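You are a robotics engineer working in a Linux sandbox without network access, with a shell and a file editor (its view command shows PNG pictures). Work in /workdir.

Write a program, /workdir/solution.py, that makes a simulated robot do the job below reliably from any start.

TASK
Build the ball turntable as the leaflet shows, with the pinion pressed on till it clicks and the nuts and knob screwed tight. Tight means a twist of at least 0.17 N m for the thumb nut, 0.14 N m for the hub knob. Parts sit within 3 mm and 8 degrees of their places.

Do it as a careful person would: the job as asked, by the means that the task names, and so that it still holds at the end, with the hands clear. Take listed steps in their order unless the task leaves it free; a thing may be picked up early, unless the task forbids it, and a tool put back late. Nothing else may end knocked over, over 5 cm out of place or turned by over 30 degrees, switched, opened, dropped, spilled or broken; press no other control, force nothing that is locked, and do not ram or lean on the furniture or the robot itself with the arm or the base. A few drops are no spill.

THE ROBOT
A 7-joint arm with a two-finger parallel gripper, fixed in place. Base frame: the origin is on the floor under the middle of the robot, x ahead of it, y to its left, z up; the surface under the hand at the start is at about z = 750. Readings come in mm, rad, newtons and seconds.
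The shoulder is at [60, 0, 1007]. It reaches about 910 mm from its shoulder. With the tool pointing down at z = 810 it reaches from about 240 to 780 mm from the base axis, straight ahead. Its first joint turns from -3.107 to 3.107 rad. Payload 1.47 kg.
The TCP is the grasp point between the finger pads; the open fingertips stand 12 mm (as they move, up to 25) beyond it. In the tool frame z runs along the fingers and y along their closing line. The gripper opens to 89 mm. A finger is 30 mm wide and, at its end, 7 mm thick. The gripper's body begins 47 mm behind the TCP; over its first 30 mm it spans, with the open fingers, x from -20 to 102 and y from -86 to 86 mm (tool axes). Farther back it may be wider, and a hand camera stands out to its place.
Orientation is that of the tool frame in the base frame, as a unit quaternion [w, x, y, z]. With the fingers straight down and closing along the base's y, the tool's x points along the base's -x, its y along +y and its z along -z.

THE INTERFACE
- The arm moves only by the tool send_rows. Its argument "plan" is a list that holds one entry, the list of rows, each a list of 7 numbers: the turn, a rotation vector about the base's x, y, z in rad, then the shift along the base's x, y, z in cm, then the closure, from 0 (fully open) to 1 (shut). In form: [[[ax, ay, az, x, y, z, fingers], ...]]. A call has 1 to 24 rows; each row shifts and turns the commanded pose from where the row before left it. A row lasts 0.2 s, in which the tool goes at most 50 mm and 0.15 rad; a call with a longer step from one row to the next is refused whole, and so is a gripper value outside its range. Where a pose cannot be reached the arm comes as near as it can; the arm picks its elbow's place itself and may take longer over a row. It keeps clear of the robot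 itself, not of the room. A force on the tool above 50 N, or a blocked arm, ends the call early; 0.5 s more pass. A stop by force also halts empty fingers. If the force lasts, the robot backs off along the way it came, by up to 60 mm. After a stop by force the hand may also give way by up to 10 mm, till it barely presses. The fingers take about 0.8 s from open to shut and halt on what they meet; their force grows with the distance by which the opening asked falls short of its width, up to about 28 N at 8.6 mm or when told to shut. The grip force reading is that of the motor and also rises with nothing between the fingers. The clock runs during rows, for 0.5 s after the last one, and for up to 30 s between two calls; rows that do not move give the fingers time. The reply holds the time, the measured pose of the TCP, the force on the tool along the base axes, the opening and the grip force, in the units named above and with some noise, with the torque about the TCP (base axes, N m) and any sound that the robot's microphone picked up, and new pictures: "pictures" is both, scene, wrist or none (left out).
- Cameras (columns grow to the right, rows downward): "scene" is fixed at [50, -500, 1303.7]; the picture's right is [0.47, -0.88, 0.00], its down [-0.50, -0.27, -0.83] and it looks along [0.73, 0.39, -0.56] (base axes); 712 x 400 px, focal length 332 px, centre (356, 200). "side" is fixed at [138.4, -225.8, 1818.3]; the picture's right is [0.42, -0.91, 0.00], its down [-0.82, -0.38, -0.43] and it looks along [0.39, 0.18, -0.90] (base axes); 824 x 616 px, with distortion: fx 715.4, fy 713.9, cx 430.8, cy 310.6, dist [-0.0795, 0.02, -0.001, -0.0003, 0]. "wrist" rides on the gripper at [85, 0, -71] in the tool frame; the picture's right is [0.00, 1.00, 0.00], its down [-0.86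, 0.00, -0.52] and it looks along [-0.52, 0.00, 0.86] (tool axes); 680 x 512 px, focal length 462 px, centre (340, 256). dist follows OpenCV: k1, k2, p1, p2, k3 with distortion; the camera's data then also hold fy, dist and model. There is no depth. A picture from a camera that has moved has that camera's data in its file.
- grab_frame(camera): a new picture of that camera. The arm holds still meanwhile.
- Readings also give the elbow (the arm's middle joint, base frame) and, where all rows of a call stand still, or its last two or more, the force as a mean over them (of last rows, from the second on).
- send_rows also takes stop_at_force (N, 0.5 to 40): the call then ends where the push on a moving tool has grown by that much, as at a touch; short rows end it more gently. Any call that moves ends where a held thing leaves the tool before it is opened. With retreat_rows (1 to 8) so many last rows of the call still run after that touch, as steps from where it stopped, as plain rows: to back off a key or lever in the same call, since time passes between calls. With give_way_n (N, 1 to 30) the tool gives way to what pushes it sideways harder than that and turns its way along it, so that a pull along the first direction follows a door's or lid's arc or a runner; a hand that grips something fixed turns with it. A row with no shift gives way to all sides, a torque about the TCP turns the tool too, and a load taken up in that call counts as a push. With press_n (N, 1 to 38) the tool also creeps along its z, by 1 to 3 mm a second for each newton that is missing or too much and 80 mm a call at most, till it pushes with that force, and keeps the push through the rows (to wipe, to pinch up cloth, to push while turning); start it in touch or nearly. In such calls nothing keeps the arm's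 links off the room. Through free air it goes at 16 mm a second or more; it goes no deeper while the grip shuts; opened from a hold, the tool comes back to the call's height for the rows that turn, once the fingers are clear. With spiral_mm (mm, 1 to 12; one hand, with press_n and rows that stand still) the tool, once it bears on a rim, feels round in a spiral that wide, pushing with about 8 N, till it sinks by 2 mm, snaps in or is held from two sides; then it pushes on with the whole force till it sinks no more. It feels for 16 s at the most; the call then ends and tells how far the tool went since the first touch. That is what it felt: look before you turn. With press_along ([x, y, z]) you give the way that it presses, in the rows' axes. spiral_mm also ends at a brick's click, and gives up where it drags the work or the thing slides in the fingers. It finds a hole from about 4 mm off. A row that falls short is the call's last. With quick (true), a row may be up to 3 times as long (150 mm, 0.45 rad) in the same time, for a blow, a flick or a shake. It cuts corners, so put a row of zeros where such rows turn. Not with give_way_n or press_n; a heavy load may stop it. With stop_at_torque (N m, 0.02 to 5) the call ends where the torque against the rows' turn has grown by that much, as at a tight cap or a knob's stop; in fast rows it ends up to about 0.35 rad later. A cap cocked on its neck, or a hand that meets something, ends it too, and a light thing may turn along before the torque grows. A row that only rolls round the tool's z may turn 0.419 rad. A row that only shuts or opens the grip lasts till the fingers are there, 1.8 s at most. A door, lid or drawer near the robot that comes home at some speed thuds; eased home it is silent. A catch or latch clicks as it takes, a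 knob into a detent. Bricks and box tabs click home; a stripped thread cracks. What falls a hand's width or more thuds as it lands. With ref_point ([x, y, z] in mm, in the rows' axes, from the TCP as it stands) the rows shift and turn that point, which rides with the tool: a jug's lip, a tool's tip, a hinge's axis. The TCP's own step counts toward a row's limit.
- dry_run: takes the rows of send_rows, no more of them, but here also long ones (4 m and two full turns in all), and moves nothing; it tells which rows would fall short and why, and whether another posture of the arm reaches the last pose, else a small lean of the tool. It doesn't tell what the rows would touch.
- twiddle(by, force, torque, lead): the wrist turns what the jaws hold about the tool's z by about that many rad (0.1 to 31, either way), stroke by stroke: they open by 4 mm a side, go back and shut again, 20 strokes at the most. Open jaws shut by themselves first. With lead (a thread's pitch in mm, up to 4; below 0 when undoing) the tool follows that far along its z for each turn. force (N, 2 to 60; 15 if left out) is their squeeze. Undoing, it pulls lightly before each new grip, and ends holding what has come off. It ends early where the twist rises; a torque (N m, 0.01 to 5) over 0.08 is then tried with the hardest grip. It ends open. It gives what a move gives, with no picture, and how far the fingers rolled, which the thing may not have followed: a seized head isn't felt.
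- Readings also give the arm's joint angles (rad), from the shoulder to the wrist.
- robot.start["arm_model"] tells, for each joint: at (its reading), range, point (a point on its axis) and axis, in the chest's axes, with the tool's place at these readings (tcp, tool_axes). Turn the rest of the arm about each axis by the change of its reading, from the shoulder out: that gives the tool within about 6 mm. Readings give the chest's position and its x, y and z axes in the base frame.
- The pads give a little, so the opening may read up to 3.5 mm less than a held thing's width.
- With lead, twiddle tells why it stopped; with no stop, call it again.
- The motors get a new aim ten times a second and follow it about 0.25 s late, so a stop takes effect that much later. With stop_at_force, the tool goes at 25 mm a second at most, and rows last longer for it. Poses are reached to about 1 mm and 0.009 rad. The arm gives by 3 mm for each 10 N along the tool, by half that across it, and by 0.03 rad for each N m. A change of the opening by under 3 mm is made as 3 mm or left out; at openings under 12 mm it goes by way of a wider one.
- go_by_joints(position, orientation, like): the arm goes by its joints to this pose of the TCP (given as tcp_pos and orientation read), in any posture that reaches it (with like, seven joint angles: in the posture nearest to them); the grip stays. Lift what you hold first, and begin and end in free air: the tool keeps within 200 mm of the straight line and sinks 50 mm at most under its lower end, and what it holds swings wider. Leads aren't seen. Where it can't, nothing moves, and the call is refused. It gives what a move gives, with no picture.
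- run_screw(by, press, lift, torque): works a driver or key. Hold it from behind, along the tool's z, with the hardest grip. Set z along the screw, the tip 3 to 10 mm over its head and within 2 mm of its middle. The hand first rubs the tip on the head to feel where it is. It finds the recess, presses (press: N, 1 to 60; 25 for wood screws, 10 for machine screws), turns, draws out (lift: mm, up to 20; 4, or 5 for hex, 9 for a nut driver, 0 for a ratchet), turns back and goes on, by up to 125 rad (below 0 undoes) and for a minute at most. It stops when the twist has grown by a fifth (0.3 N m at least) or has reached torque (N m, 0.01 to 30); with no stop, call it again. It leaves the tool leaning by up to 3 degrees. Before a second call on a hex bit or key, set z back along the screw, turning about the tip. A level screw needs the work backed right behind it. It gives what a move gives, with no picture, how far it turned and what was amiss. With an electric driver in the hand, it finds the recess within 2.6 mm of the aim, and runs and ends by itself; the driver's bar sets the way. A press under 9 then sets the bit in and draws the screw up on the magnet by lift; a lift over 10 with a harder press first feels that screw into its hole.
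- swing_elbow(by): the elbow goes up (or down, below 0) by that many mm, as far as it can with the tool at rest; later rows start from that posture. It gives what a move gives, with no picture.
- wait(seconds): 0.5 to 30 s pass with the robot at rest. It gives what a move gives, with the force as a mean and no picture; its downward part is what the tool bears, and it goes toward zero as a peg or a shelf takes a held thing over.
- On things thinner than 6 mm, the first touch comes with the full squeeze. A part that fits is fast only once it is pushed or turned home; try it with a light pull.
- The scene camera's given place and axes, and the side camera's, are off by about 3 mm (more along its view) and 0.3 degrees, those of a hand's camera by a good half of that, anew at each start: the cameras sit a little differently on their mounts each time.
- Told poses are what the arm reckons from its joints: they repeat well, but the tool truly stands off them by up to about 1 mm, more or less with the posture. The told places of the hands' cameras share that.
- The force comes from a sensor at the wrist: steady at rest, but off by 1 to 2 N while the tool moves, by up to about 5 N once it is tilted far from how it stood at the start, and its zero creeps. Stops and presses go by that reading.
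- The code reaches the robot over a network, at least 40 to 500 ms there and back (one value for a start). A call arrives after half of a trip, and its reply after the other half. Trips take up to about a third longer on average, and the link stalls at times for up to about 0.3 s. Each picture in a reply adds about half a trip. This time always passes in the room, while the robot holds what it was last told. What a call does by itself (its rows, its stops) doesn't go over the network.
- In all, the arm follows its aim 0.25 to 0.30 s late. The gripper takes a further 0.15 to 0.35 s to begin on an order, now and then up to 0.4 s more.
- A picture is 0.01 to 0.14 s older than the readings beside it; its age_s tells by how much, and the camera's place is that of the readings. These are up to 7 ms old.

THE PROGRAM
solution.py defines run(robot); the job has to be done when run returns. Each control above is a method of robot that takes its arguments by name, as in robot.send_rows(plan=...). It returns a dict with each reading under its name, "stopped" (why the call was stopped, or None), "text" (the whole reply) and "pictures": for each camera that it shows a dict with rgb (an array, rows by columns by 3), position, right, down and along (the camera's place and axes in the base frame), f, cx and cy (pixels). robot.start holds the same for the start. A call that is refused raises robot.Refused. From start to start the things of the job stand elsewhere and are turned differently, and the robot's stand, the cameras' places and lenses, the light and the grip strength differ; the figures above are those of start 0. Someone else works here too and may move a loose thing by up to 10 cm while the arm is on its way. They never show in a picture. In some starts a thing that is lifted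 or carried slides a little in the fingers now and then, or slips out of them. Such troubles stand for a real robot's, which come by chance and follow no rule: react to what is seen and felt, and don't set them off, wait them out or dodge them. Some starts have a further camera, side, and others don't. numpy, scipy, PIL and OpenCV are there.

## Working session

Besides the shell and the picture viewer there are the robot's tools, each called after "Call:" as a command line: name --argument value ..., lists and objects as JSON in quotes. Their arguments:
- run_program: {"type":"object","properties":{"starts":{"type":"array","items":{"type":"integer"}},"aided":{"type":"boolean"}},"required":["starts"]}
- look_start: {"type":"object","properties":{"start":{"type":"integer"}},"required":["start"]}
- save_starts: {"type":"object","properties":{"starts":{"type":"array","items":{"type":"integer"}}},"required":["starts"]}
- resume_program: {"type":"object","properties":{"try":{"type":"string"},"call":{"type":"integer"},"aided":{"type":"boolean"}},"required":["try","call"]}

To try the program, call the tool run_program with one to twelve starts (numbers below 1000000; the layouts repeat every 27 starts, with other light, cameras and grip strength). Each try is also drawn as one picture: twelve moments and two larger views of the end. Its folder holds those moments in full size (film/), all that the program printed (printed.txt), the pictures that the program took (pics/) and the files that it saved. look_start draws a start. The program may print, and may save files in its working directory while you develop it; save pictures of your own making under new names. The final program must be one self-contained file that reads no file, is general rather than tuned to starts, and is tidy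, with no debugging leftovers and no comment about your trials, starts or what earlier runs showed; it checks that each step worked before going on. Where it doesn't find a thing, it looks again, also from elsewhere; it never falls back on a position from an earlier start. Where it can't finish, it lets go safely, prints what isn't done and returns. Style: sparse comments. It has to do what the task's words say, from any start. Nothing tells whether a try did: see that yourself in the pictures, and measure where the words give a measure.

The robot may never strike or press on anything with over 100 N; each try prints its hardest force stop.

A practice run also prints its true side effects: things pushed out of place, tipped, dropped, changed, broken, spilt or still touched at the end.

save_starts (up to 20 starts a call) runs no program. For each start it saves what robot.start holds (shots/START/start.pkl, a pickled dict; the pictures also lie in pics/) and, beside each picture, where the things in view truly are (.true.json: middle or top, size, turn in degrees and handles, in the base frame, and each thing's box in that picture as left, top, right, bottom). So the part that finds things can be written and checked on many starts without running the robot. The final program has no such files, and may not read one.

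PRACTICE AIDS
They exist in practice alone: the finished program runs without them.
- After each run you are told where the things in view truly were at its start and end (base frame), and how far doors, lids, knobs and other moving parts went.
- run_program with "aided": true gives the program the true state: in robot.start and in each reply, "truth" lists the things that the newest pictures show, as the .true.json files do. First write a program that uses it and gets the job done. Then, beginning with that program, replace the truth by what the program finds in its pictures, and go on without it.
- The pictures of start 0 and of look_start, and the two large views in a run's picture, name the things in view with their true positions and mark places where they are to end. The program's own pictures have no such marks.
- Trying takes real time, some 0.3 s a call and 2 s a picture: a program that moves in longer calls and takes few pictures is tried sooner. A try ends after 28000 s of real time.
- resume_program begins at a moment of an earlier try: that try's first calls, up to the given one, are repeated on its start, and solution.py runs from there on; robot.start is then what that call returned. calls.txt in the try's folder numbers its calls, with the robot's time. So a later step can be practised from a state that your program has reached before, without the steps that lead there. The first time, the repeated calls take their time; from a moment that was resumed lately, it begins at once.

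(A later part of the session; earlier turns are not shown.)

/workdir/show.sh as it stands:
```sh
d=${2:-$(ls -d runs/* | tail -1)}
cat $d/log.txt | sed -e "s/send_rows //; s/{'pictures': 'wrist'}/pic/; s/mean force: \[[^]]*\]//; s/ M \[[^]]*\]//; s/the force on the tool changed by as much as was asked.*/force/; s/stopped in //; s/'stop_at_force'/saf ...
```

```bash
cd /workdir; for s in 0; do sh show.sh 1 runs/013_start$s | awk '/after double gear/,/after pinion/' | grep -v "^ *#[0-9]* [0-9]* t=" ; sh show.sh 1 runs/013_start$s | awk '/after bridge/,0' | grep -v "^ *#[0-9]* [0-9]* t=\| base \|TRUTH practice\|^ meas\|pic t=" ; done; grep TEXT runs/013_start0/log.txt | cut -c1-600
```

```text
== state 43 after double gear
 #44 10 pic t=99 [463.9 210.4 884.2] F [-0.5 0. 0.2] gap 88.4 g 0.0 
 meas pinion [465.21 204.8 755.89] r[0.21 0.01] yaw 4.3 sup 1.00 n 76
 #45 6 pic t=103 [463.6 211.9 809.3] F [-0.1 0.1 0.2] gap 38.0 g 0.0 
 meas pinion [465.13 204.79 755.76] r[0.77 0.2 ] yaw 4.3 sup 0.99 n 152
 #46 4 {saf: 6} t=105 [463.4 212.2 784.4] F [-0.2 0.7 0.1] gap 38.0 g 0.0 
 #48 3 pic t=108 [463.7 212. 809.3] F [-0.1 0.9 -0.1] gap 20.0 g 28.1 
 hold [-7.54 0.04 28.75] r[-0.02 0.18] yaw -75.0 sup 0.97 n 59 world [466.14 205.24 780.46] r[0.85 0.3 ] yaw 4.6
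== state 48 picked
 #49 10 pic t=110 [580.9 29.6 843.5] F [ 0. 0.5 -0.2] gap 20.0 g 27.6 
 hold [-7.6 0.01 28.9 ] r[-0.01 0.64] yaw -74.9 sup 0.95 n 58 world [580.86 22.01 814.59] r[0.66 0.12] yaw -14.9
 base [579.3 -13.79 767.57] r[0.09 0.07] yaw 0.1 sup 0.85 n 155
 meas motor [580.08 21.19 768.35] r[ 0.13 -0.3 ] yaw 0.1 sup 0.88 n 112
tool [580.05 29.11 823.16]
 #53 18 {saf: 4, 'pictures': 'wrist'} t=116 [580.2 29.1 833. ] F [-0.4 0.3 0.4] gap 20.0 g 27.9 STOP row 7: force
 #54 10 {'press_n': 15, 'spiral_mm': 2, 'press_along': [0, 0, -1], 'pictures': 'wrist'} t=122 [579.7 31.3 821.7] F [-0.5 0.1 1.7] gap 19.6 g 28.2 STOP row 10: it sank and bears again, or is held from two sides; cp is now the measured one | the tool went since 
TEXT | moment: [-0.11, -0.01, -0.02] | joint angles: [0.239, 0.367, -0.18, 2.018, 0.054, 0.766, -1.543] | joints allow a turn about the tool's z of: [5.236, -2.269] | the tool went since the first touch: [-1.2, 2.2, -11.2] | row 10: it sank and bears again, or
 #55 10 {'press_n': 25, 'press_along': [0, 0, -1], 'pictures': 'wrist'} t=124 [580.4 31.2 817.4] F [-12.7 0. 26. ] gap 19.6 g 28.2 
TEXT | moment: [-0.31, 0.42, -0.14] | joint angles: [0.241, 0.38, -0.18, 2.014, 0.049, 0.757, -1.532] | joints allow a turn about the tool's z of: [5.236, -2.269]
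 #57 3 pic t=128 [580.3 32.4 844.4] F [-0.2 0.3 0.5] gap 28.8 g 0.0 
 base [579.49 -13.58 767.45] r[0.1 0.1] yaw 0.0 sup 0.86 n 158
 meas pinion [580.37 22.43 794.11] r[0.5 0.07] yaw -10.7 sup 0.93 n 76
 seated [ 0.86 36.05 26.6 ]
== state 57 after pinion
== state 103 after bridge
 #106 4 {saf: 6} t=236 [682.1 30.2 787.6] F [0. 0.3 0.2] gap 42.8 g 0.1 
 hold [ 0.05 0.06 30.63] r[-0.03 0.85] yaw -15.0 sup 0.94 n 63 world [682.51 29.74 782.37] r[ 0.27 -0.14] yaw -90.0
== state 108 picked
 hold [ 0.04 0.05 30.71] r[-0.02 1.03] yaw -15.0 sup 0.94 n 63 world [538.01 -13.76 833.2 ] r[0.07 0.19] yaw -90.0
tool [537.68 -12.76 849.96]
 #111 9 {saf: 4, 'pictures': 'wrist'} t=244 [537.7 -12.6 855.7] F [-0.2 0.4 0.4] gap 24.0 g 28.0 STOP row 5: force
== state 111 nut on
 #112 twiddle {'by': 31, 'lead': 1.0, 'force': 20, 'torque': 0.25} t=309 [538. -13.6 852.6] F [-0.1 0.6 0.4] gap 37.6 g 0.1 | fingers rolled: 19.897 | strokes: 7
TEXT | moment: [-0.07, -0.01, 0.01] | joint angles: [0.328, 0.204, -0.367, 2.154, 0.094, 0.815, 2.794] | fingers rolled: 19.897 | strokes: 7
 #114 twiddle {'by': 31, 'lead': 1.0, 'force': 20, 'torque': 0.25} t=380 [537.5 -13.6 849.6] F [-0.1 0.1 0.2] gap 37.6 g 0.0 STOP the twist at the wrist rose to the torque asked for | fingers rolled: 13.02 | strokes: 7 | stopped: the twist at the wrist rose to
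TEXT | moment: [0.0, -0.02, -0.01] | joint angles: [-0.056, 0.192, 0.03, 2.164, -0.016, 0.798, -0.658] | fingers rolled: 13.02 | strokes: 7 | stopped: the twist at the wrist rose to the torque asked for
 seated [-41.84 -0.07 51.23]
 TRUTH thumb nut [538.0, -13.0, 825.0] [819.0, 832.0] tilt 0 yaw 175.0
 TRUTH thumb nut [682.0, -25.0, 762.0] [756.0, 769.0] tilt 0 yaw -90.0
== state 117 after thumb nut
 #120 4 {saf: 6} t=395 [681.3 -25. 788.2] F [-0.2 0.2 0.4] gap 42.8 g 0.0 
 hold [ 0.06 0.03 31.61] r[-0.15 0.35] yaw 45.0 sup 0.88 n 64 world [681.19 -25.45 781.39] r[-0.04 0.3 ] yaw -90.0
== state 122 picked
 hold [ 0. 0.01 31.63] r[-0.15 0.32] yaw 45.0 sup 0.95 n 64 world [621.65 -14.32 834.27] r[-0. 0.02] yaw -164.9
tool [621.96 -13.28 851.28]
 #128 9 {saf: 4, 'pictures': 'wrist'} t=408 [621.5 -13.4 856.4] F [-0.7 0.3 0.6] gap 24.0 g 28.1 STOP row 4: force
== state 128 nut on
 #129 twiddle {'by': 31, 'lead': 1.0, 'force': 20, 'torque': 0.25} t=474 [621.9 -14.3 852.9] F [-0.5 0. 0.1] gap 36.4 g 0.1 | fingers rolled: 20.071 | strokes: 7
TEXT | moment: [0.01, -0.07, -0.01] | joint angles: [0.482, 0.511, -0.59, 1.787, 0.349, 0.96, 3.07] | fingers rolled: 20.071 | strokes: 7
 #131 twiddle {'by': 31, 'lead': 1.0, 'force': 20, 'torque': 0.25} t=543 [621.9 -13.8 849.7] F [-0.2 0.1 -0.2] gap 36.4 g 0.1 STOP the twist at the wrist rose to the torque asked for | fingers rolled: 13.02 | strokes: 7 | stopped: the twist at the wrist rose t
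TEXT | moment: [-0.01, -0.02, -0.01] | joint angles: [-0.058, 0.44, 0.038, 1.803, -0.024, 0.908, -0.37] | fingers rolled: 13.02 | strokes: 7 | stopped: the twist at the wrist rose to the torque asked for
 seated [41.73 -0.15 51.04]
 TRUTH thumb nut [538.0, -13.0, 825.0] [819.0, 832.0] tilt 0 yaw 175.0
 TRUTH thumb nut [622.0, -13.0, 825.0] [819.0, 832.0] tilt 0 yaw 100.0
== state 134 after thumb nut
 #137 3 {saf: 6} t=555 [ 638.9 -212.3 791.8] F [-0.4 0. 0.1] gap 42.0 g 0.1 
 hold [ 0.46 -0.06 36.06] r[0.13 0.23] yaw -102.5 sup 0.44 n 342 world [ 638.65 -211.78 780.94] r[ 0.3 -0.06] yaw -84.9
== state 139 picked
 hold [ 0.49 -0.01 36.19] r[-0.01 0.15] yaw -103.0 sup 0.44 n 346 world [579.53 -60.09 876.71] r[ 0.04 -0.09] yaw 0.5
 miss [ 0.25 -0.14 28.35]
 #143 4 {saf: 4} t=566 [579.5 -60.7 895.6] F [-0.2 0. -0.8] gap 22.8 g 26.9 
 #144 4 {saf: 7} t=568 [579.6 -60.8 876.2] F [-0.7 0.3 0.1] gap 22.8 g 28.4 
 left [-0.35 -0.34 -0.75] drop 0
 seated [ -0.31 -45.97 71.16]
 TRUTH round platter [580.0, -60.0, 850.0] [840.0, 860.0] tilt 0 yaw 4.0
== state 146 after platter
 #149 3 {saf: 6} t=582 [680.7 -85. 788.6] F [-0.4 0.2 0.2] gap 43.6 g 0.1 
 hold [-0.67 0.02 32.37] r[-0.09 -0.12] yaw 180.0 sup 0.76 n 50 world [680.37 -85.77 780.83] r[ 0.17 -0.13] yaw -0.0
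== state 151 picked
 hold [-0.61 0. 32.4 ] r[-0.07 -0.24] yaw 180.0 sup 0.72 n 50 world [579.58 -60.6 876.7 ] r[-0.2 0.09] yaw 60.2
tool [580.08 -59.96 893.11]
 #156 10 {saf: 4, 'pictures': 'wrist'} t=593 [579.2 -60.5 898.1] F [-1.7 -0.6 1. ] gap 26.0 g 28.4 STOP row 5: force
== state 156 nut on
 #157 twiddle {'by': 31, 'lead': 1.25, 'force': 20, 'torque': 0.25} t=658 [579.3 -60.5 894.9] F [-0.3 -0.1 -0.1] gap 38.8 g 0.1 | fingers rolled: 19.722 | strokes: 7
TEXT | moment: [0.02, -0.04, 0.0] | joint angles: [0.216, 0.269, -0.361, 1.936, 0.126, 0.962, 2.768] | fingers rolled: 19.722 | strokes: 7
 #159 twiddle {'by': 31, 'lead': 1.25, 'force': 20, 'torque': 0.25} t=719 [579.3 -60.2 891.5] F [-0.3 -0.2 -0.1] gap 39.2 g 0.1 STOP the twist at the wrist rose to the torque asked for | fingers rolled: 11.676 | strokes: 6 | stopped: the twist at the wrist ros
TEXT | moment: [0.02, -0.03, -0.01] | joint angles: [0.113, 0.262, -0.25, 1.944, 0.086, 0.944, 1.751] | fingers rolled: 11.676 | strokes: 6 | stopped: the twist at the wrist rose to the torque asked for
 seated [ -0.17 -45.52 91.95]
== state 162 after knob
 #165 5 {saf: 6} t=733 [ 689.3 -330.1 793.2] F [-0.4 0.1 -0.4] gap 51.6 g 0.1 
 hold [-2.48 0.15 39.25] r[ -0.24 -10.64] yaw -121.2 sup 0.61 n 152 world [ 693.79 -332.4 779.73] r[ 0.02 -0.78] yaw -89.1
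== state 167 picked
 hold [-2.17 0.19 38.82] r[ -0.46 -10.66] yaw -122.2 sup 0.84 n 149 world [626.15 -56.52 859.53] r[-0.05 0.19] yaw -40.5
tool [621.21 -58.97 884.26]
 #172 10 {saf: 3.5} t=745 [622.1 -59.2 887.4] F [-0.3 0. 0.5] gap 32.4 g 27.6 STOP row 7: force
 left [ 0.89 -0.23 3.14]
 seated [ 45.77 -42.26 77.87]
 TRUTH ball stand [627.0, -56.0, 864.0] [845.0, 882.0] tilt 9 yaw -42.0
 TRUTH ball stand [611.0, -339.0, 771.0] [756.0, 786.0] tilt 0 yaw 176.0
 TRUTH ball stand [550.0, -346.0, 771.0] [756.0, 786.0] tilt 0 yaw -36.0
== state 174 after ball stand
 #177 3 {saf: 6} t=757 [ 610.2 -338.5 795.2] F [-0.5 0. -0.3] gap 51.6 g 0.0 
 hold [-0.52 0.03 39.82] r[0.03 0.41] yaw 15.0 sup 0.64 n 154 world [ 609.08 -338.49 780.88] r[ 0.6 -0.24] yaw 176.0
== state 179 picked
 hold [-0.24 -0.01 39.95] r[0.07 1.23] yaw 14.9 sup 0.63 n 155 world [553.25 -20.99 859.95] r[0.87 0.22] yaw -101.2
tool [550.62 -22.03 885.48]
 #183 10 {saf: 3.5} t=768 [550.5 -22.2 888.8] F [-0.3 -0.2 0.3] gap 32.4 g 28.0 STOP row 7: force
 left [-0.12 -0.17 3.32]
 seated [-28.86 -11.16 77.89]
 TRUTH ball stand [628.0, -56.0, 864.0] [845.0, 882.0] tilt 9 yaw -42.0
 TRUTH ball stand [551.0, -22.0, 863.0] [845.0, 882.0] tilt 9 yaw -98.0
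 TRUTH ball stand [550.0, -346.0, 771.0] [756.0, 786.0] tilt 0 yaw -36.0
== state 185 after ball stand
 #188 5 {saf: 6} t=782 [ 549. -346.1 794. ] F [-0.6 0.1 -0.2] gap 50.8 g 0.0 
 hold [-0.79 0.05 39.47] r[0.02 0.73] yaw -149.8 sup 0.66 n 154 world [ 548.46 -346.25 780.03] r[ 0.26 -1.08] yaw -36.1
== state 190 picked
 hold [-0.77 -0.04 39.45] r[0. 0.71] yaw -149.8 sup 0.71 n 153 world [ 560.82 -102.52 859.57] r[-0.1 0.08] yaw 36.9
tool [ 556.69 -100.59 884.76]
 #195 10 {saf: 3.5} t=794 [ 557.1 -100.6 888.4] F [-0.1 0.3 0.5] gap 32.4 g 28.1 STOP row 6: force
 left [ 0.41 -0.01 3.64]
 seated [-23.1 -89.89 77.36]
 TRUTH ball stand [628.0, -55.0, 864.0] [845.0, 882.0] tilt 9 yaw -41.0
 TRUTH ball stand [551.0, -22.0, 863.0] [845.0, 882.0] tilt 9 yaw -98.0
 TRUTH ball stand [558.0, -101.0, 864.0] [845.0, 882.0] tilt 10 yaw 30.0
== state 197 after ball stand
 #201 5 {saf: 6} t=811 [ 458.3 -102.7 790.3] F [-0.5 0.1 -0.3] gap 58.0 g 0.1 
TROUBLE it isn't in the hand
 #208 6 {saf: 6} t=824 [ 459.4 -102.3 790.7] F [-0.5 0. -0.1] gap 58.0 g 0.1 
TROUBLE it isn't in the hand
 #215 6 {saf: 6} t=839 [ 459.3 -103.1 790.5] F [-0.5 -0.2 0.1] gap 58.0 g 0.1 
TROUBLE it isn't in the hand
Traceback (most recent call last):
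 File "solution.py", line 29, in run
 take(b,seat); tool,drop=b.line_up(seat); log('tool',tool.p)
 ~~~~^^^^^^^^
 File "/workdir/devx.py", line 96, in take
 raise Exception('no pick')
Exception: no pick

TEXT mean force: [-1.45, -0.32, 7.3] | moment: [-0.11, -0.01, -0.02] | joint angles: [0.239, 0.367, -0.18, 2.018, 0.054, 0.766, -1.543] | joints allow a turn about the tool's z of: [5.236, -2.269] | the tool went since the first touch: [-1.2, 2.2, -11.2] | stopped in row 10: it sank and bears again, or is held from two sides; the commanded pose is now the measured one
TEXT mean force: [-10.47, 0.12, 21.19] | moment: [-0.31, 0.42, -0.14] | joint angles: [0.241, 0.38, -0.18, 2.014, 0.049, 0.757, -1.532] | joints allow a turn about the tool's z of: [5.236, -2.269]
TEXT mean force: [-0.09, 0.6, 0.34] | moment: [-0.07, -0.01, 0.01] | joint angles: [0.328, 0.204, -0.367, 2.154, 0.094, 0.815, 2.794] | fingers rolled: 19.897 | strokes: 7
TEXT mean force: [-0.1, 0.07, 0.14] | moment: [0.0, -0.02, -0.01] | joint angles: [-0.056, 0.192, 0.03, 2.164, -0.016, 0.798, -0.658] | fingers rolled: 13.02 | strokes: 7 | stopped: the twist at the wrist rose to the torque asked for
TEXT mean force: [-0.35, 0.05, 0.18] | moment: [0.01, -0.07, -0.01] | joint angles: [0.482, 0.511, -0.59, 1.787, 0.349, 0.96, 3.07] | fingers rolled: 20.071 | strokes: 7
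TEXT mean force: [-0.24, 0.33, -0.22] | moment: [-0.01, -0.02, -0.01] | joint angles: [-0.058, 0.44, 0.038, 1.803, -0.024, 0.908, -0.37] | fingers rolled: 13.02 | strokes: 7 | stopped: the twist at the wrist rose to the torque asked for
TEXT mean force: [-0.27, -0.06, -0.01] | moment: [0.02, -0.04, 0.0] | joint angles: [0.216, 0.269, -0.361, 1.936, 0.126, 0.962, 2.768] | fingers rolled: 19.722 | strokes: 7
TEXT mean force: [-0.28, -0.12, -0.16] | moment: [0.02, -0.03, -0.01] | joint angles: [0.113, 0.262, -0.25, 1.944, 0.086, 0.944, 1.751] | fingers rolled: 11.676 | strokes: 6 | stopped: the twist at the wrist rose to the torque asked for
```

```bash
cd /workdir && ls && wc -l src/* devx.py solution.py && cat src/a_head.py src/b_shape.py src/c_parts.py
```

```text
__pycache__
build.sh
calib2.py
calib_dev.py
devrun.py
devx.py
dims.py
dv.py
fing_dev.py
lens.pkl
lib0.py
montage.py
pics
runs
shots
show.sh
sol.py
solution.py
src
start0
   84 src/a_head.py
  110 src/b_shape.py
   98 src/c_parts.py
  117 src/d_view.py
   58 src/e_fit.py
  134 src/f_arm.py
   57 src/h_plan.py
  190 src/i_hand.py
  100 devx.py
   33 solution.py
  981 total
"""Builds the ball turntable of the leaflet with one arm and its wrist camera.

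Parts are found by colour and shape, then measured by fitting 3-D edge models
to the pictures. Lengths are in mm, angles in rad, forces in N.
"""
import itertools

import cv2
import numpy as np
from scipy.spatial.transform import Rotation

PI = np.pi
UP = np.array([0.0, 0.0, 1.0])
DOWN = np.diag([-1.0, 1.0, -1.0])
LENS_AXES = Rotation.from_rotvec([0, -0.5431, 0]).as_matrix() @ np.array(
    [[0.0, -1, 0], [1, 0, 0], [0, 0, 1]])


def vec(*values):
    return np.array(values, float)


def norm(v):
    return np.linalg.norm(v, axis=-1)


def unit(v):
    return v / np.maximum(norm(v), 1e-9)[..., None]


def turn(rotvec):
    return Rotation.from_rotvec(rotvec).as_matrix()


def rotvec(R):
    return Rotation.from_matrix(R).as_rotvec()


def about_z(angle):
    return turn([0, 0, angle])


def leaning(axis):
    """The shortest turn that takes the vertical to this axis."""
    normal = np.cross(UP, unit(axis))
    return turn(unit(normal) * np.arctan2(norm(normal), unit(axis)[2]))


def wrap(angle, period=2 * PI):
    return (angle + period / 2) % period - period / 2


class Pose:
    def __init__(self, p=(0, 0, 0), R=None):
        self.p = np.array(p, float)
        self.R = np.eye(3) if R is None else np.array(R, float)

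    def __call__(self, points):
        return np.asarray(points, float) @ self.R.T + self.p

    def __matmul__(self, other):
        return Pose(self(other.p), self.R @ other.R)

    def inv(self):
        return Pose(-self.p @ self.R, self.R.T)

    def nudged(self, d):
        """Shifted by d[:3] and turned by d[3:] about its own origin."""
        return Pose(self.p + d[:3], turn(d[3:]) @ self.R)

    @property
    def yaw(self):
        return np.arctan2(self.R[1, 0] - self.R[0, 1], self.R[0, 0] + self.R[1, 1])

    @property
    def tilt(self):
        return np.arccos(np.clip(self.R[2, 2], -1, 1))


def upright(p, yaw=0.0):
    return Pose(p, about_z(yaw))


LENS = Pose((85, 0, -71), LENS_AXES)


# ---------------------------------------------------------------- edge models

class Shape:
    """Edges that a part shows, and the solids that hide what lies behind it."""

    def __init__(self):
        self.points = np.zeros((0, 3))
        self.tangents = np.zeros((0, 3))
        self.cones = []
        self.boxes = []
        self.outlines = []
        self.ball = None

    def edges(self, points, tangents):
        self.points = np.vstack([self.points, points])
        self.tangents = np.vstack([self.tangents, unit(tangents)])
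        return self

    def ring(self, r, z, at=(0, 0)):
        a = np.linspace(0, 2 * PI, int(np.clip(5 * r, 20, 120)), endpoint=False)
        c, s = np.cos(a), np.sin(a)
        return self.edges(np.c_[at[0] + r * c, at[1] + r * s, z + 0 * a], np.c_[-s, c, 0 * a])

    def line(self, a, b, step=2.0):
        a, b = vec(*a), vec(*b)
        n = max(1, int(norm(b - a) / step))
        t = (np.arange(n)[:, None] + 0.5) / n
        return self.edges(a + t * (b - a), np.tile(b - a, (n, 1)))

    def path(self, corners, z, step=2.0, closed=True):
        corners = list(corners)
        for a, b in zip(corners, corners[1:] + corners[:1] * closed):
            self.line((*a, z), (*b, z), step)
        return self

    def cone(self, r0, z0, z1, r1=None, at=(0, 0), outline=True):
        cone = (at[0], at[1], z0, z1, r0, r0 if r1 is None else r1)
        self.cones.append(cone)
        if outline:
            self.outlines.append(cone)
        return self

    def box(self, low, high):
        self.boxes.append((vec(*low), vec(*high)))
        return self

    def gear(self, teeth, tip, root, z0, z1):
        pitch = 2 * PI / teeth
        for k in range(teeth):
            corners = [(r * np.cos((k + a) * pitch), r * np.sin((k + a) * pitch)) for r, a in
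                       ((root, -0.3), (tip, -0.13), (tip, 0.13), (root, 0.3), (root, 0.7))]
            self.path(corners, z1, closed=False)
        return self.cone(tip - 0.5, z0, z1, outline=False)

    def seen_from(self, eye):
        """Edge points and tangents, with the outlines of the round solids."""
        points, tangents = [self.points], [self.tangents]
        if self.ball:
            to_eye = eye - self.ball * UP
            lift = self.ball ** 2 / norm(to_eye)
            rim = Shape().ring(np.sqrt(self.ball ** 2 - lift ** 2), lift)
            R = leaning(to_eye)
            return rim.points @ R.T + self.ball * UP, rim.tangents @ R.T
        for x, y, z0, z1, r0, r1 in self.outlines:
            d = eye[:2] - (x, y)
            reach = (r0 + (r1 - r0) * (eye[2] - z0) / (z1 - z0)) / max(norm(d), 1e-6)
            if abs(reach) > 0.9:
                continue
            n = max(2, int((z1 - z0) / 1.5))
            t = (np.arange(n)[:, None] + 0.5) / n
            for a in np.arctan2(d[1], d[0]) + np.arccos(reach) * vec(-1, 1):
                low = vec(x + r0 * np.cos(a), y + r0 * np.sin(a), z0)
                high = vec(x + r1 * np.cos(a), y + r1 * np.sin(a), z1)
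                points.append(low + t * (high - low))
                tangents.append(np.tile(unit(high - low), (n, 1)))
        return np.vstack(points), np.vstack(tangents)

    def contains(self, P, margin=0.0):
        inside = np.zeros(P.shape[:-1], bool)
        z = P[..., 2]
        for x, y, z0, z1, r0, r1 in self.cones:
            r = r0 + (r1 - r0) * np.clip((z - z0) / (z1 - z0), 0, 1) + margin
            inside |= ((z > z0 - margin) & (z < z1 + margin)
                       & ((P[..., 0] - x) ** 2 + (P[..., 1] - y) ** 2 < r * r))
        for low, high in self.boxes:
            inside |= np.all((P > low - margin) & (P < high + margin), axis=-1)
        return inside

    def surface(self, step=3.0):
        """Points spread over the solids' sides and tops."""
        def ticks(a, b):
            return np.linspace(a, b, 2 + int(abs(b - a) / step))

        out = []
        for x, y, z0, z1, r0, r1 in self.cones:
            levels = [(r0 + (r1 - r0) * (z - z0) / (z1 - z0), z) for z in ticks(z0, z1)]
            for r, z in levels + [(r, z1) for r in ticks(0, r1)[:-1]]:
                a = ticks(0, 2 * PI * r) / max(r, 1e-6)
                out.append(np.c_[x + r * np.cos(a), y + r * np.sin(a), z + 0 * a])
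        for low, high in self.boxes:
            P = np.stack(np.meshgrid(*map(ticks, low, high)), -1).reshape(-1, 3)
            out.append(P[np.any(P == high, axis=1) | np.any(P[:, :2] == low[:2], axis=1)])
        return np.vstack(out)

    def hides(self, points, eye, margin):
        steps = np.r_[np.arange(1.0, 12, 1.0), np.arange(12.0, 160, 2.0)]
        rays = points[:, None] + steps[:, None] * unit(eye - points)[:, None]
        return self.contains(rays, margin).any(axis=1)


# ---------------------------------------------------------------- the kit
# Each part has its origin in the middle of its underside, z up.

TABLE, MAT, PLATE = 750.0, 756.0, 768.0
AXLE, STUDS, CRADLE = (0.0, -46.45), ((-42.0, 0.0), (42.0, 0.0)), (0.0, 34.5)
BOSSES = [(46.3 * np.cos(a), 46.3 * np.sin(a)) for a in np.arange(3) * 2 * PI / 3]


def base_shape():
    """The origin is on the plate's top, under the idler pin."""
    shape = Shape().path([(-56.6, -100), (56.6, -100), (56.6, 87.2), (-56.6, 87.2)], 0, 4)
    for half in (24.45, 21.7):
        near, far = CRADLE[1] - half, CRADLE[1] + half
        shape.path([(10.8, far), (half, far), (half, near), (-half, near), (-half, far),
                    (-10.8, far)], 7.4, closed=False)
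    for side, at in zip((-1, 1), STUDS):
        shape.box((side * 23.1 - 1.3, 10.1, 0), (side * 23.1 + 1.3, 58.9, 7.4))
        shape.cone(2.8, 0, 55, at=at)
    shape.ring(5.8, 27.3).cone(5.8, 0, 27.3).cone(2.86, 27.3, 51)
    shape.ring(8.8, 28, AXLE).cone(8.8, 0, 28, at=AXLE).cone(3.82, 28, 97, at=AXLE)
    return shape.box((-56.6, -100, -12), (56.6, 87.2, 0))


def motor_shape():
    a, b = 20.95, 17.4
    shape = Shape().path([(a, -b), (a, b), (b, a), (-b, a), (-a, b), (-a, -b), (-b, -a), (b, -a)],
                         22.9)
    for x in (-15.5, 15.5):
        shape.ring(1.32, 22.9, (x, 15.5)).ring(1.32, 22.9, (x, -15.5))
    shape.ring(10.95, 24.8).cone(10.95, 22.9, 24.8, outline=False)
    shape.cone(2.5, 24.8, 37, outline=False).box((-8, a, 3), (8, 27.6, 10.6))
    return shape.box((-a, -b, 0), (a, b, 22.9)).box((-b, -a, 0), (b, a, 22.9))


def bridge_shape():
    shape = Shape().box((-52.9, -11.9, 0), (52.9, 11.9, 5)).ring(3.41, 5)
    for side, at in zip((-1, 1), STUDS):
        shape.line((-47, side * 11.92, 5), (47, side * 11.92, 5))
        shape.line((side * 52.9, -6, 5), (side * 52.9, 6, 5)).ring(3.41, 5, at)
    return shape


def platter_shape():
    shape = Shape().ring(66, 5.7).cone(66, 0, 5.7, outline=False)
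    for at in BOSSES:
        shape.ring(15.57, 8.75, at).cone(15.57, 5.7, 8.75, at=at, outline=False)
    return shape.ring(11.85, 20).ring(4.16, 20).cone(11.85, 5.7, 20)


def ball_shape():
    shape = Shape()
    shape.ball = 20.0
    profile = [(20 * np.sin(a), 20 - 20 * np.cos(a)) for a in np.linspace(0, PI, 7)]
    for (r0, z0), (r1, z1) in zip(profile, profile[1:]):
        shape.cone(r0, z0, z1, r1)
    return shape


class Kind:
    """A sort of part. The pads bear on it between the heights of grip, and stay over ledge."""

    def __init__(self, name, shape, width, grip, repeats=0, sides=0, offsets=(0,), ledge=-5):
        self.name, self.shape, self.width, self.grip, self.ledge = name, shape, width, grip, ledge
        self.repeats, self.sides, self.offsets = repeats, sides, offsets
        self.cloud = shape.surface()
        self.height = self.cloud[:, 2].max()
        self.radius = norm(self.cloud[:, :2]).max()


BASE = Kind("base", base_shape(), 113, None, 1)
BEARING = Kind("bearing", Shape().ring(10.9, 7).ring(9.35, 7).ring(5.87, 7).ring(4.14, 7)
               .cone(10.9, 0, 7), 21.8, (-2, 7))
MOTOR = Kind("motor", motor_shape(), 41.9, (9.5, 22.9), 4, 4, ledge=9)
DOUBLE_GEAR = Kind("double gear", Shape().gear(32, 25.4, 22.4, 0, 6).gear(14, 11.9, 9, 6, 18)
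                   .ring(3.13, 18), 20, (7.5, 18), 32, ledge=7.2)
PINION = Kind("pinion", Shape().gear(14, 11.85, 8.97, 0, 14).ring(2.55, 14), 20, (3, 14), 14)
BIG_GEAR = Kind("big gear", Shape().gear(48, 37.4, 34.5, 0, 8).ring(9.9, 37).ring(4.14, 37)
                .cone(9.9, 8, 37), 19.8, (19, 37), 48, ledge=10)
TUBE = Kind("spacer tube", Shape().ring(5.9, 46).ring(3.23, 46).cone(5.9, 0, 46), 11.8, (33, 46))
BRIDGE = Kind("bridge", bridge_shape(), 23.8, (-1, 5), 2, 2, (-26, 26))
NUT = Kind("thumb nut", Shape().ring(12.23, 13).ring(3.13, 13).cone(12.23, 4, 13), 24.5, (3, 13))
PLATTER = Kind("platter", platter_shape(), 23.7, (11, 20), 3, ledge=10.5)
KNOB = Kind("knob", Shape().ring(12.9, 16).cone(12.9, 4, 16), 25.8, (4, 16))
STAND = Kind("ball stand", Shape().ring(14.6, 30).ring(8.92, 30).ring(18.5, 0)
             .cone(18.5, 0, 30, 14.6), 33, (14, 30))
BALL = Kind("ball", ball_shape(), 40, (10, 20))


class Thing:
    def __init__(self, kind, pose):
        self.kind, self.pose = kind, pose
        self.placed = False

    @property
    def middle(self):
        return self.pose(UP * self.kind.height / 2)
```

```bash
cd /workdir && cat src/d_view.py src/e_fit.py
```

```text
# --------------------------------------------------------------------- vision

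def sample(image, uv):
    flat = np.ascontiguousarray(uv, np.float32).reshape(-1, 2)
    count = len(flat)
    grid = np.vstack([flat, np.zeros((1024 - count % 1024, 2), np.float32)]).reshape(-1, 1024, 2)
    out = cv2.remap(image, grid, None, cv2.INTER_LINEAR, borderMode=cv2.BORDER_REPLICATE)
    return out.reshape(grid.shape[0] * 1024, -1)[:count].reshape(uv.shape[:-1] + image.shape[2:])


def fingertip(gap):
    """How far the fingertips stand beyond the TCP."""
    return np.sqrt(55.0 ** 2 - (gap / 2 - 9) ** 2) - 29.5


class View:
    """A wrist picture together with the poses of camera and tool."""

    def __init__(self, reply, lens):
        picture = reply["pictures"]["wrist"]
        self.f, self.centre = picture["f"], vec(picture["cx"], picture["cy"]) - 0.5
        u, _, v = np.linalg.svd(np.array([picture[k] for k in ("right", "down", "along")]).T)
        self.tool = Pose(reply["tcp_pos"], u @ v @ LENS_AXES.T)
        self.gap = reply["finger_gap"]
        self.rgb = cv2.GaussianBlur(picture["rgb"].astype(np.float32), (0, 0), 0.7)
        self.size = vec(*self.rgb.shape[1::-1])
        gx, gy = (cv2.Sobel(self.rgb, -1, *d, ksize=3) / 8 for d in ((1, 0), (0, 1)))
        self.tensor = np.dstack([(a * b).sum(axis=2) for a, b in ((gx, gx), (gx, gy), (gy, gy))])
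        self.calibrate(lens)

    def calibrate(self, lens):
        self.camera = self.tool @ lens
        self.eye = self.camera.p
        self.free = np.ones(self.rgb.shape[:2], np.uint8)
        tip = fingertip(self.gap) - 1.85
        for side in (-1, 1):
            corners = [(x * wide, side * (self.gap / 2 + y), tip - back) for x in (-1, 1)
                       for back, wide, thick in ((-0.5, 16, 7.6), (37, 16, 14), (53, 17, 34))
                       for y in (-0.3, thick)]
            hull = cv2.convexHull(np.int32(self.project(self.tool(corners)).round()))
            cv2.fillConvexPoly(self.free, hull, 0)

    def project(self, points):
        q = (points - self.camera.p) @ self.camera.R
        return self.centre + self.f * q[..., :2] / np.maximum(q[..., 2:], 1e-3)

    def on_plane(self, uv, z):
        uv = np.asarray(uv, float)
        ray = np.concatenate([(uv - self.centre) / self.f, np.ones_like(uv[..., :1])], -1)
        ray = ray @ self.camera.R.T
        return self.eye + ray * ((z - self.eye[2]) / ray[..., 2:])

    def shows(self, uv, border=4):
        inside = np.all((uv > border) & (uv < self.size - border), axis=-1)
        return inside & (sample(self.free, uv) > 0)

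    def normals(self, points, tangents):
        along = unit(self.project(points + 0.1 * tangents) - self.project(points))
        return np.c_[-along[:, 1], along[:, 0]]

    def visible(self, shape, pose, others=()):
        """The edge points of the shape (own frame) that nothing hides."""
        eye = pose.inv()(self.eye)
        points, tangents = shape.seen_from(eye)
        keep = self.shows(self.project(pose(points))) & ~shape.hides(points, eye, -0.25)
        for other, where in others:
            back = where.inv()
            keep[keep] = ~other.hides(back(pose(points[keep])), back(self.eye), 0.4)
        return points[keep], tangents[keep]

    def find_edges(self, uv, normals, reach):
        """Offset (pixels, along the normals) and strength of the best edge near each point."""
        s = np.arange(-np.ceil(reach) - 1.5, np.ceil(reach) + 1.6, 0.5)
        along = np.c_[normals[:, 1], -normals[:, 0]]
        line = uv[:, None] + s[:, None] * normals[:, None]
        profile = sum(sample(self.rgb, line + k * along[:, None]) for k in (-1, 0, 1)) / 3
        slope, s = norm(profile[:, 2:] - profile[:, :-2]), s[1:-1]
        peak = (slope[:, 1:-1] >= slope[:, :-2]) & (slope[:, 1:-1] > slope[:, 2:])
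        merit = peak * np.sqrt(slope[:, 1:-1]) * np.exp(-0.5 * (s[1:-1] / (0.7 * reach)) ** 2)
        k, row = merit.argmax(axis=1) + 1, np.arange(len(uv))
        a, b, c = slope[row, k - 1], slope[row, k], slope[row, k + 1]
        offset = s[k] + 0.25 * np.clip((a - c) / np.minimum(a - 2 * b + c, -1e-6), -1, 1)
        return offset, b * peak[row, k - 1]


def finger_edges(gap):
    shape, tip, y = Shape(), fingertip(gap) - 1.85, gap / 2 + 0.09
    for k in (-1, 1):
        shape.line((-11, k * y, tip - 0.11), (11, k * y, tip - 0.11), 1.5)
        shape.line((-14.74, k * y, tip - 3), (-14.74, k * y, tip - 22), 1.3)
        shape.line((15.83, k * (y + 6.88), tip - 2), (15.83, k * (y + 6.88), tip - 14), 0.9)
        shape.line((14.83, k * (y + 3), tip), (14.83, k * (y + 6), tip), 0.5)
    return shape


def lens_from_fingers(views):
    """The camera's true seat on the hand, from where the fingers show in its pictures."""
    lens, stiffness = LENS, 2 / np.square([1.5] * 3 + [0.002] * 3)
    for reach in (16, 10, 6, 3, 2, 2):
        H = np.diag(stiffness)
        g = -stiffness * np.r_[lens.p - LENS.p, rotvec(lens.R @ LENS.R.T)]
        for view in views:
            shape = finger_edges(view.gap)
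            points, shots = view.tool(shape.points), []
            for d in np.vstack([1e-3 * np.eye(6), np.zeros(6)]):
                view.camera = view.tool @ lens.nudged(d)
                shots.append(view.project(points))
            uv, normals = shots.pop(), view.normals(points, shape.tangents @ view.tool.R.T)
            offset, strength = view.find_edges(uv, normals, reach)
            J = ((np.array(shots) - uv) * normals).sum(axis=2).T / 1e-3
            weight = np.clip((strength - 5) / 30, 0, 1) / (1 + (offset / max(0.5, reach / 3)) ** 2)
            weight *= (uv[:, 1] < view.size[1] - 5) / len(views)
            H, g = H + J.T @ (J * weight[:, None]), g + J.T @ (weight * offset)
        lens = lens.nudged(np.linalg.solve(H, g))
    return lens


class Fit:
    def __init__(self, pose, support, count):
        self.pose, self.support, self.count = pose, support, count


def scan(shape, pose, view, shifts, turns=(0.0,), others=()):
    """The pose among the given shifts and turns whose edges match the picture best."""
    best = (-1.0, pose)
    for angle in turns:
        trial = Pose(pose.p, pose.R @ about_z(angle))
        points, tangents = view.visible(shape, trial, others)
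        if len(points) < 12:
            continue
        thin = slice(None, None, 1 + len(points) // 160)
        points, tangents = trial(points[thin]), tangents[thin] @ trial.R.T
        nx, ny = view.normals(points, tangents).T
        uv = view.project(points + shifts[:, None])
        xx, xy, yy = np.moveaxis(sample(view.tensor, uv), -1, 0)
        across = np.sqrt(np.maximum(xx * nx * nx + 2 * xy * nx * ny + yy * ny * ny, 0))
        along = np.sqrt(np.maximum(xx + yy - across ** 2, 0))
        score = (np.maximum(across - along, 0) / (across + along + 8)).mean(axis=1)
        if score.max() > best[0]:
            best = (score.max(), Pose(trial.p + shifts[score.argmax()], trial.R))
    return best[1], best[0]


def grid(radius, step, axes=((1, 0, 0), (0, 1, 0))):
    ticks = np.arange(-(radius // step), radius // step + 1) * step
    cells = np.stack(np.meshgrid(ticks, ticks), -1).reshape(-1, 2)
    return cells[norm(cells) <= radius + 1e-6] @ np.array(axes, float)


def fit(shape, pose, views, sigma, others=(), in_hand=False, prior=None,
        reaches=(4, 3, 2, 1.5, 1.5)):
    """Least-squares pose from edges; sigma tells how far it may stray from the prior."""
    prior = prior or pose
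    stiffness = 2.0 / np.square(sigma)
    for reach in reaches:
        stray = np.r_[pose.p - prior.p, rotvec(pose.R @ prior.R.T)]
        H, g, hits, count = np.diag(stiffness), -stiffness * stray, 0, 0
        for view in views:
            frame = view.tool if in_hand else Pose()
            where = frame @ pose
            points, tangents = view.visible(shape, where, others)
            if not len(points):
                continue
            uv = view.project(where(points))
            normals = view.normals(where(points), tangents @ where.R.T)
            offset, strength = view.find_edges(uv, normals, reach)
            J = np.array([((view.project((frame @ pose.nudged(d))(points)) - uv) * normals).sum(1)
                          for d in 1e-3 * np.eye(6)]).T / 1e-3
            weight = np.clip((strength - 2) / 12, 0, 1) / (1 + (offset / max(0.5, reach / 3)) ** 2)
            H, g = H + J.T @ (J * weight[:, None]), g + J.T @ (weight * offset)
            hits, count = hits + np.sum((strength > 4) & (abs(offset) < 0.9)), count + len(points)
        pose = pose.nudged(np.linalg.solve(H, g))
    return Fit(pose, hits / max(count, 1), count)
```

```bash
cd /workdir && cat src/f_arm.py src/h_plan.py
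```

```text
# ------------------------------------------------------------------------ arm

SHOULDER = vec(60, 0, 1007)
OPEN = 88.9


def hand(p, yaw, lean=(0, 0, 0)):
    """Tool pose: fingers down, turned by yaw, then leant by a rotation vector."""
    return Pose(p, turn(lean) @ about_z(yaw) @ DOWN)


def yaw_and_lean(pose):
    axis = np.cross(UP, -pose.R[:, 2])
    lean = unit(axis) * np.arctan2(norm(axis), -pose.R[2, 2])
    return Pose(R=turn(-lean) @ pose.R @ DOWN).yaw, lean


def azimuth(p):
    return np.arctan2(p[1], p[0] - SHOULDER[0])


def wrist_angle(pose):
    """About the reading of the last joint in the upright posture."""
    return wrap(azimuth(pose.p) - PI - yaw_and_lean(pose)[0])


def spare_reach(pose):
    """By how much the wrist could stand farther from the shoulder."""
    along = pose.R[:, 2]
    wrist = pose.p - 247 * along - SHOULDER
    return 630 - norm(wrist - 76 * unit(wrist - (wrist @ along) * along))


def within_reach(pose):
    while spare_reach(pose) < 0:
        pose = Pose(pose.p - 3 * unit((pose.p - SHOULDER) * (1, 1, 0)), pose.R)
    return pose


def raised(pose, by):
    return Pose(pose.p + by * UP, pose.R)


def backed(pose, by):
    return Pose(pose((0, 0, -by)), pose.R)


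def between(start, goal, step):
    """Poses from after start up to goal, turning the way round that the wrist allows."""
    (yaw0, lean0), (yaw1, lean1) = yaw_and_lean(start), yaw_and_lean(goal)
    spin = wrap(yaw1 - yaw0)
    if abs(spin) > 0.3 or norm(goal.p - start.p) > 100:
        spin = azimuth(goal.p) - azimuth(start.p) - (wrist_angle(goal) - wrist_angle(start))
    count = int(np.ceil(max(norm(goal.p - start.p) / step,
                            (abs(spin) + norm(lean1 - lean0)) / 0.145, 1)))
    return [hand(start.p + t * (goal.p - start.p), yaw0 + t * spin, lean0 + t * (lean1 - lean0))
            for t in np.arange(1, count + 1) / count]


def camera_at(eye, target, yaw=-PI / 2):
    """The tool pose that has the camera at eye, looking at target."""
    R = hand(eye, yaw).R
    now, wanted = R @ LENS.R[:, 2], unit(vec(*target) - eye)
    axis = np.cross(now, wanted)
    R = turn(unit(axis) * np.arctan2(norm(axis), now @ wanted)) @ R
    return Pose(eye - R @ LENS.p, R)


class Arm:
    """Keeps track of the commanded pose, so that goals can be given outright."""

    def __init__(self, robot):
        self.robot = robot
        self.closure = 1 - min(robot.start["finger_gap"] / OPEN, 1)
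        self.take(robot.start, True)

    def take(self, reply, resync=False):
        self.reply = reply
        w, x, y, z = reply["orientation"]
        self.pose = Pose(reply["tcp_pos"], Rotation.from_quat([x, y, z, w]).as_matrix())
        self.gap = reply["finger_gap"]
        self.force = vec(*reply["ft_force"])
        self.stopped = reply["stopped"]
        if resync or self.stopped or norm(self.pose.p - self.aim.p) > 6:
            self.aim = self.pose
        return reply

    def send(self, rows, **options):
        while len(rows) > 24:
            self.send(rows[:24], **{k: v for k, v in options.items() if k != "pictures"})
            rows = rows[24:] if not self.stopped else []
        if not rows:
            return self.reply
        plan = [[[float(v) for v in row] for row in rows]]
        return self.take(self.robot.send_rows(plan=plan, **options), "press_n" in options)

    def still(self, count=1):
        return [[0, 0, 0, 0, 0, 0, self.closure]] * count

    def rows_to(self, goal, step):
        rows = []
        for pose in between(self.aim, goal, step):
            rows.append([*rotvec(pose.R @ self.aim.R.T), *(pose.p - self.aim.p) / 10, self.closure])
            self.aim = pose
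        return rows

    def move(self, *goals, step=48.0, rest=0, **options):
        rows = [row for goal in goals for row in self.rows_to(goal, step)]
        return self.send(rows + self.still(rest), **options)

    def settle(self, goal, within=0.35):
        """The joints move in steps, so each fresh approach lands a little differently."""
        bias = np.zeros(3)
        for k in range(7):
            aim = Pose(goal.p + bias, goal.R)
            self.move(*[raised(aim, 5 + k % 3)] * (k > 0), aim)
            miss = (goal.p - self.pose.p) * (1, 1, 0)
            if self.stopped or norm(miss) < within + 0.03 * k:
                break
            bias += 0.4 * miss

    def grip(self, gap, **options):
        self.closure = float(np.clip(1 - gap / OPEN, 0, 1))
        return self.send(self.still(2), **options)

    def by_joints(self, goal):
        x, y, z, w = Rotation.from_matrix(goal.R).as_quat()
        like = [azimuth(goal.p), 0.2, 0, 1.7, 0, 1.3, wrist_angle(goal)]
        self.aim = goal
        self.take(self.robot.go_by_joints(
            position=goal.p.tolist(), orientation=[float(v) for v in (w, x, y, z)],
            like=[float(v) for v in like]))


# ------------------------------------------------------------------- planning

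# In the base's frame: the mat, and the room kept free for the leaflet and the bin.
MAT_CORNERS = vec(-122, -358), vec(147, 320)
KEEP_OUT = np.vstack([
    [(155 + 0.57 * z, y, z - 18) for z in range(0, 260, 10) for y in range(-270, 280, 10)],
    Shape().box((-135, -640, -18), (185, -428, 64)).surface(7)])


def hand_boxes(gap):
    """The half of the hand with y > 0, as boxes in the tool frame."""
    y, tip = gap / 2, fingertip(gap)
    return [((-16, y, tip - 20), (16, y + 7, tip)), ((-16, y, tip - 42), (16, y + 14, tip - 17)),
            ((-19, y + 4, -80), (19, y + 34, tip - 42)), ((-22, 0, -80), (102, 50, -47)),
            ((-50, 0, -300), (110, 60, -77))]


def clearance(tool, boxes, cloud):
    P = tool.inv()(cloud)
    P[:, 1] = abs(P[:, 1])
    P = P[(abs(P[:, 0] - 20) < 130) & (P[:, 1] < 130)]
    gaps = [norm(np.maximum(np.maximum(low - P, P - high), 0)).min(initial=30)
            for low, high in boxes]
    return min(gaps)


def spins(count):
    return [upright((0, 0, 0), a) for a in np.arange(count) * 2 * PI / count]


def grasps(kind):
    """Tool poses in the part's frame, each with a cost."""
    tip = fingertip(kind.width)
    leans = (0, 0.2, 0.4, 0.6) + ((0.95, 1.2) if kind is TUBE else ())
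    for lean, shift, offset, height in itertools.product(
            sorted({*leans, *np.negative(leans)}), (0, -7, 7), kind.offsets,
            np.arange(kind.grip[0], kind.grip[1] - 4.9, 3)):
        R = DOWN @ turn((0, lean, 0))
        tool = Pose(vec(offset, 0, height) - R @ (shift, 0, tip), R)
        if tool([(-15, 0, tip), (15, 0, tip)])[:, 2].min() >= kind.ledge:
            yield tool, 40 * abs(lean) + 0.4 * abs(shift) + 0.8 * (height - kind.grip[0])


def posture_cost(tool):
    """Infinite where the arm can't go; else least with the fingers down and room to spare."""
    lean, spare = np.arccos(np.clip(-tool.R[2, 2], -1, 1)), spare_reach(raised(tool, 30))
    wrist = wrist_angle(tool)
    if lean > 1.25 or spare < 0 or abs(wrist) > PI - 0.25 - 0.6 * lean:
        return np.inf
    outward = tool.R[:2, 2] @ unit((tool.p - SHOULDER)[:2])
    return 10 * lean + 20 * max(-outward, 0) + 0.2 * max(15 - spare, 0) + max(abs(wrist) - 1.8, 0)


def room_cost(room):
    return np.inf if room < 1.5 else 30 / room - 1
```

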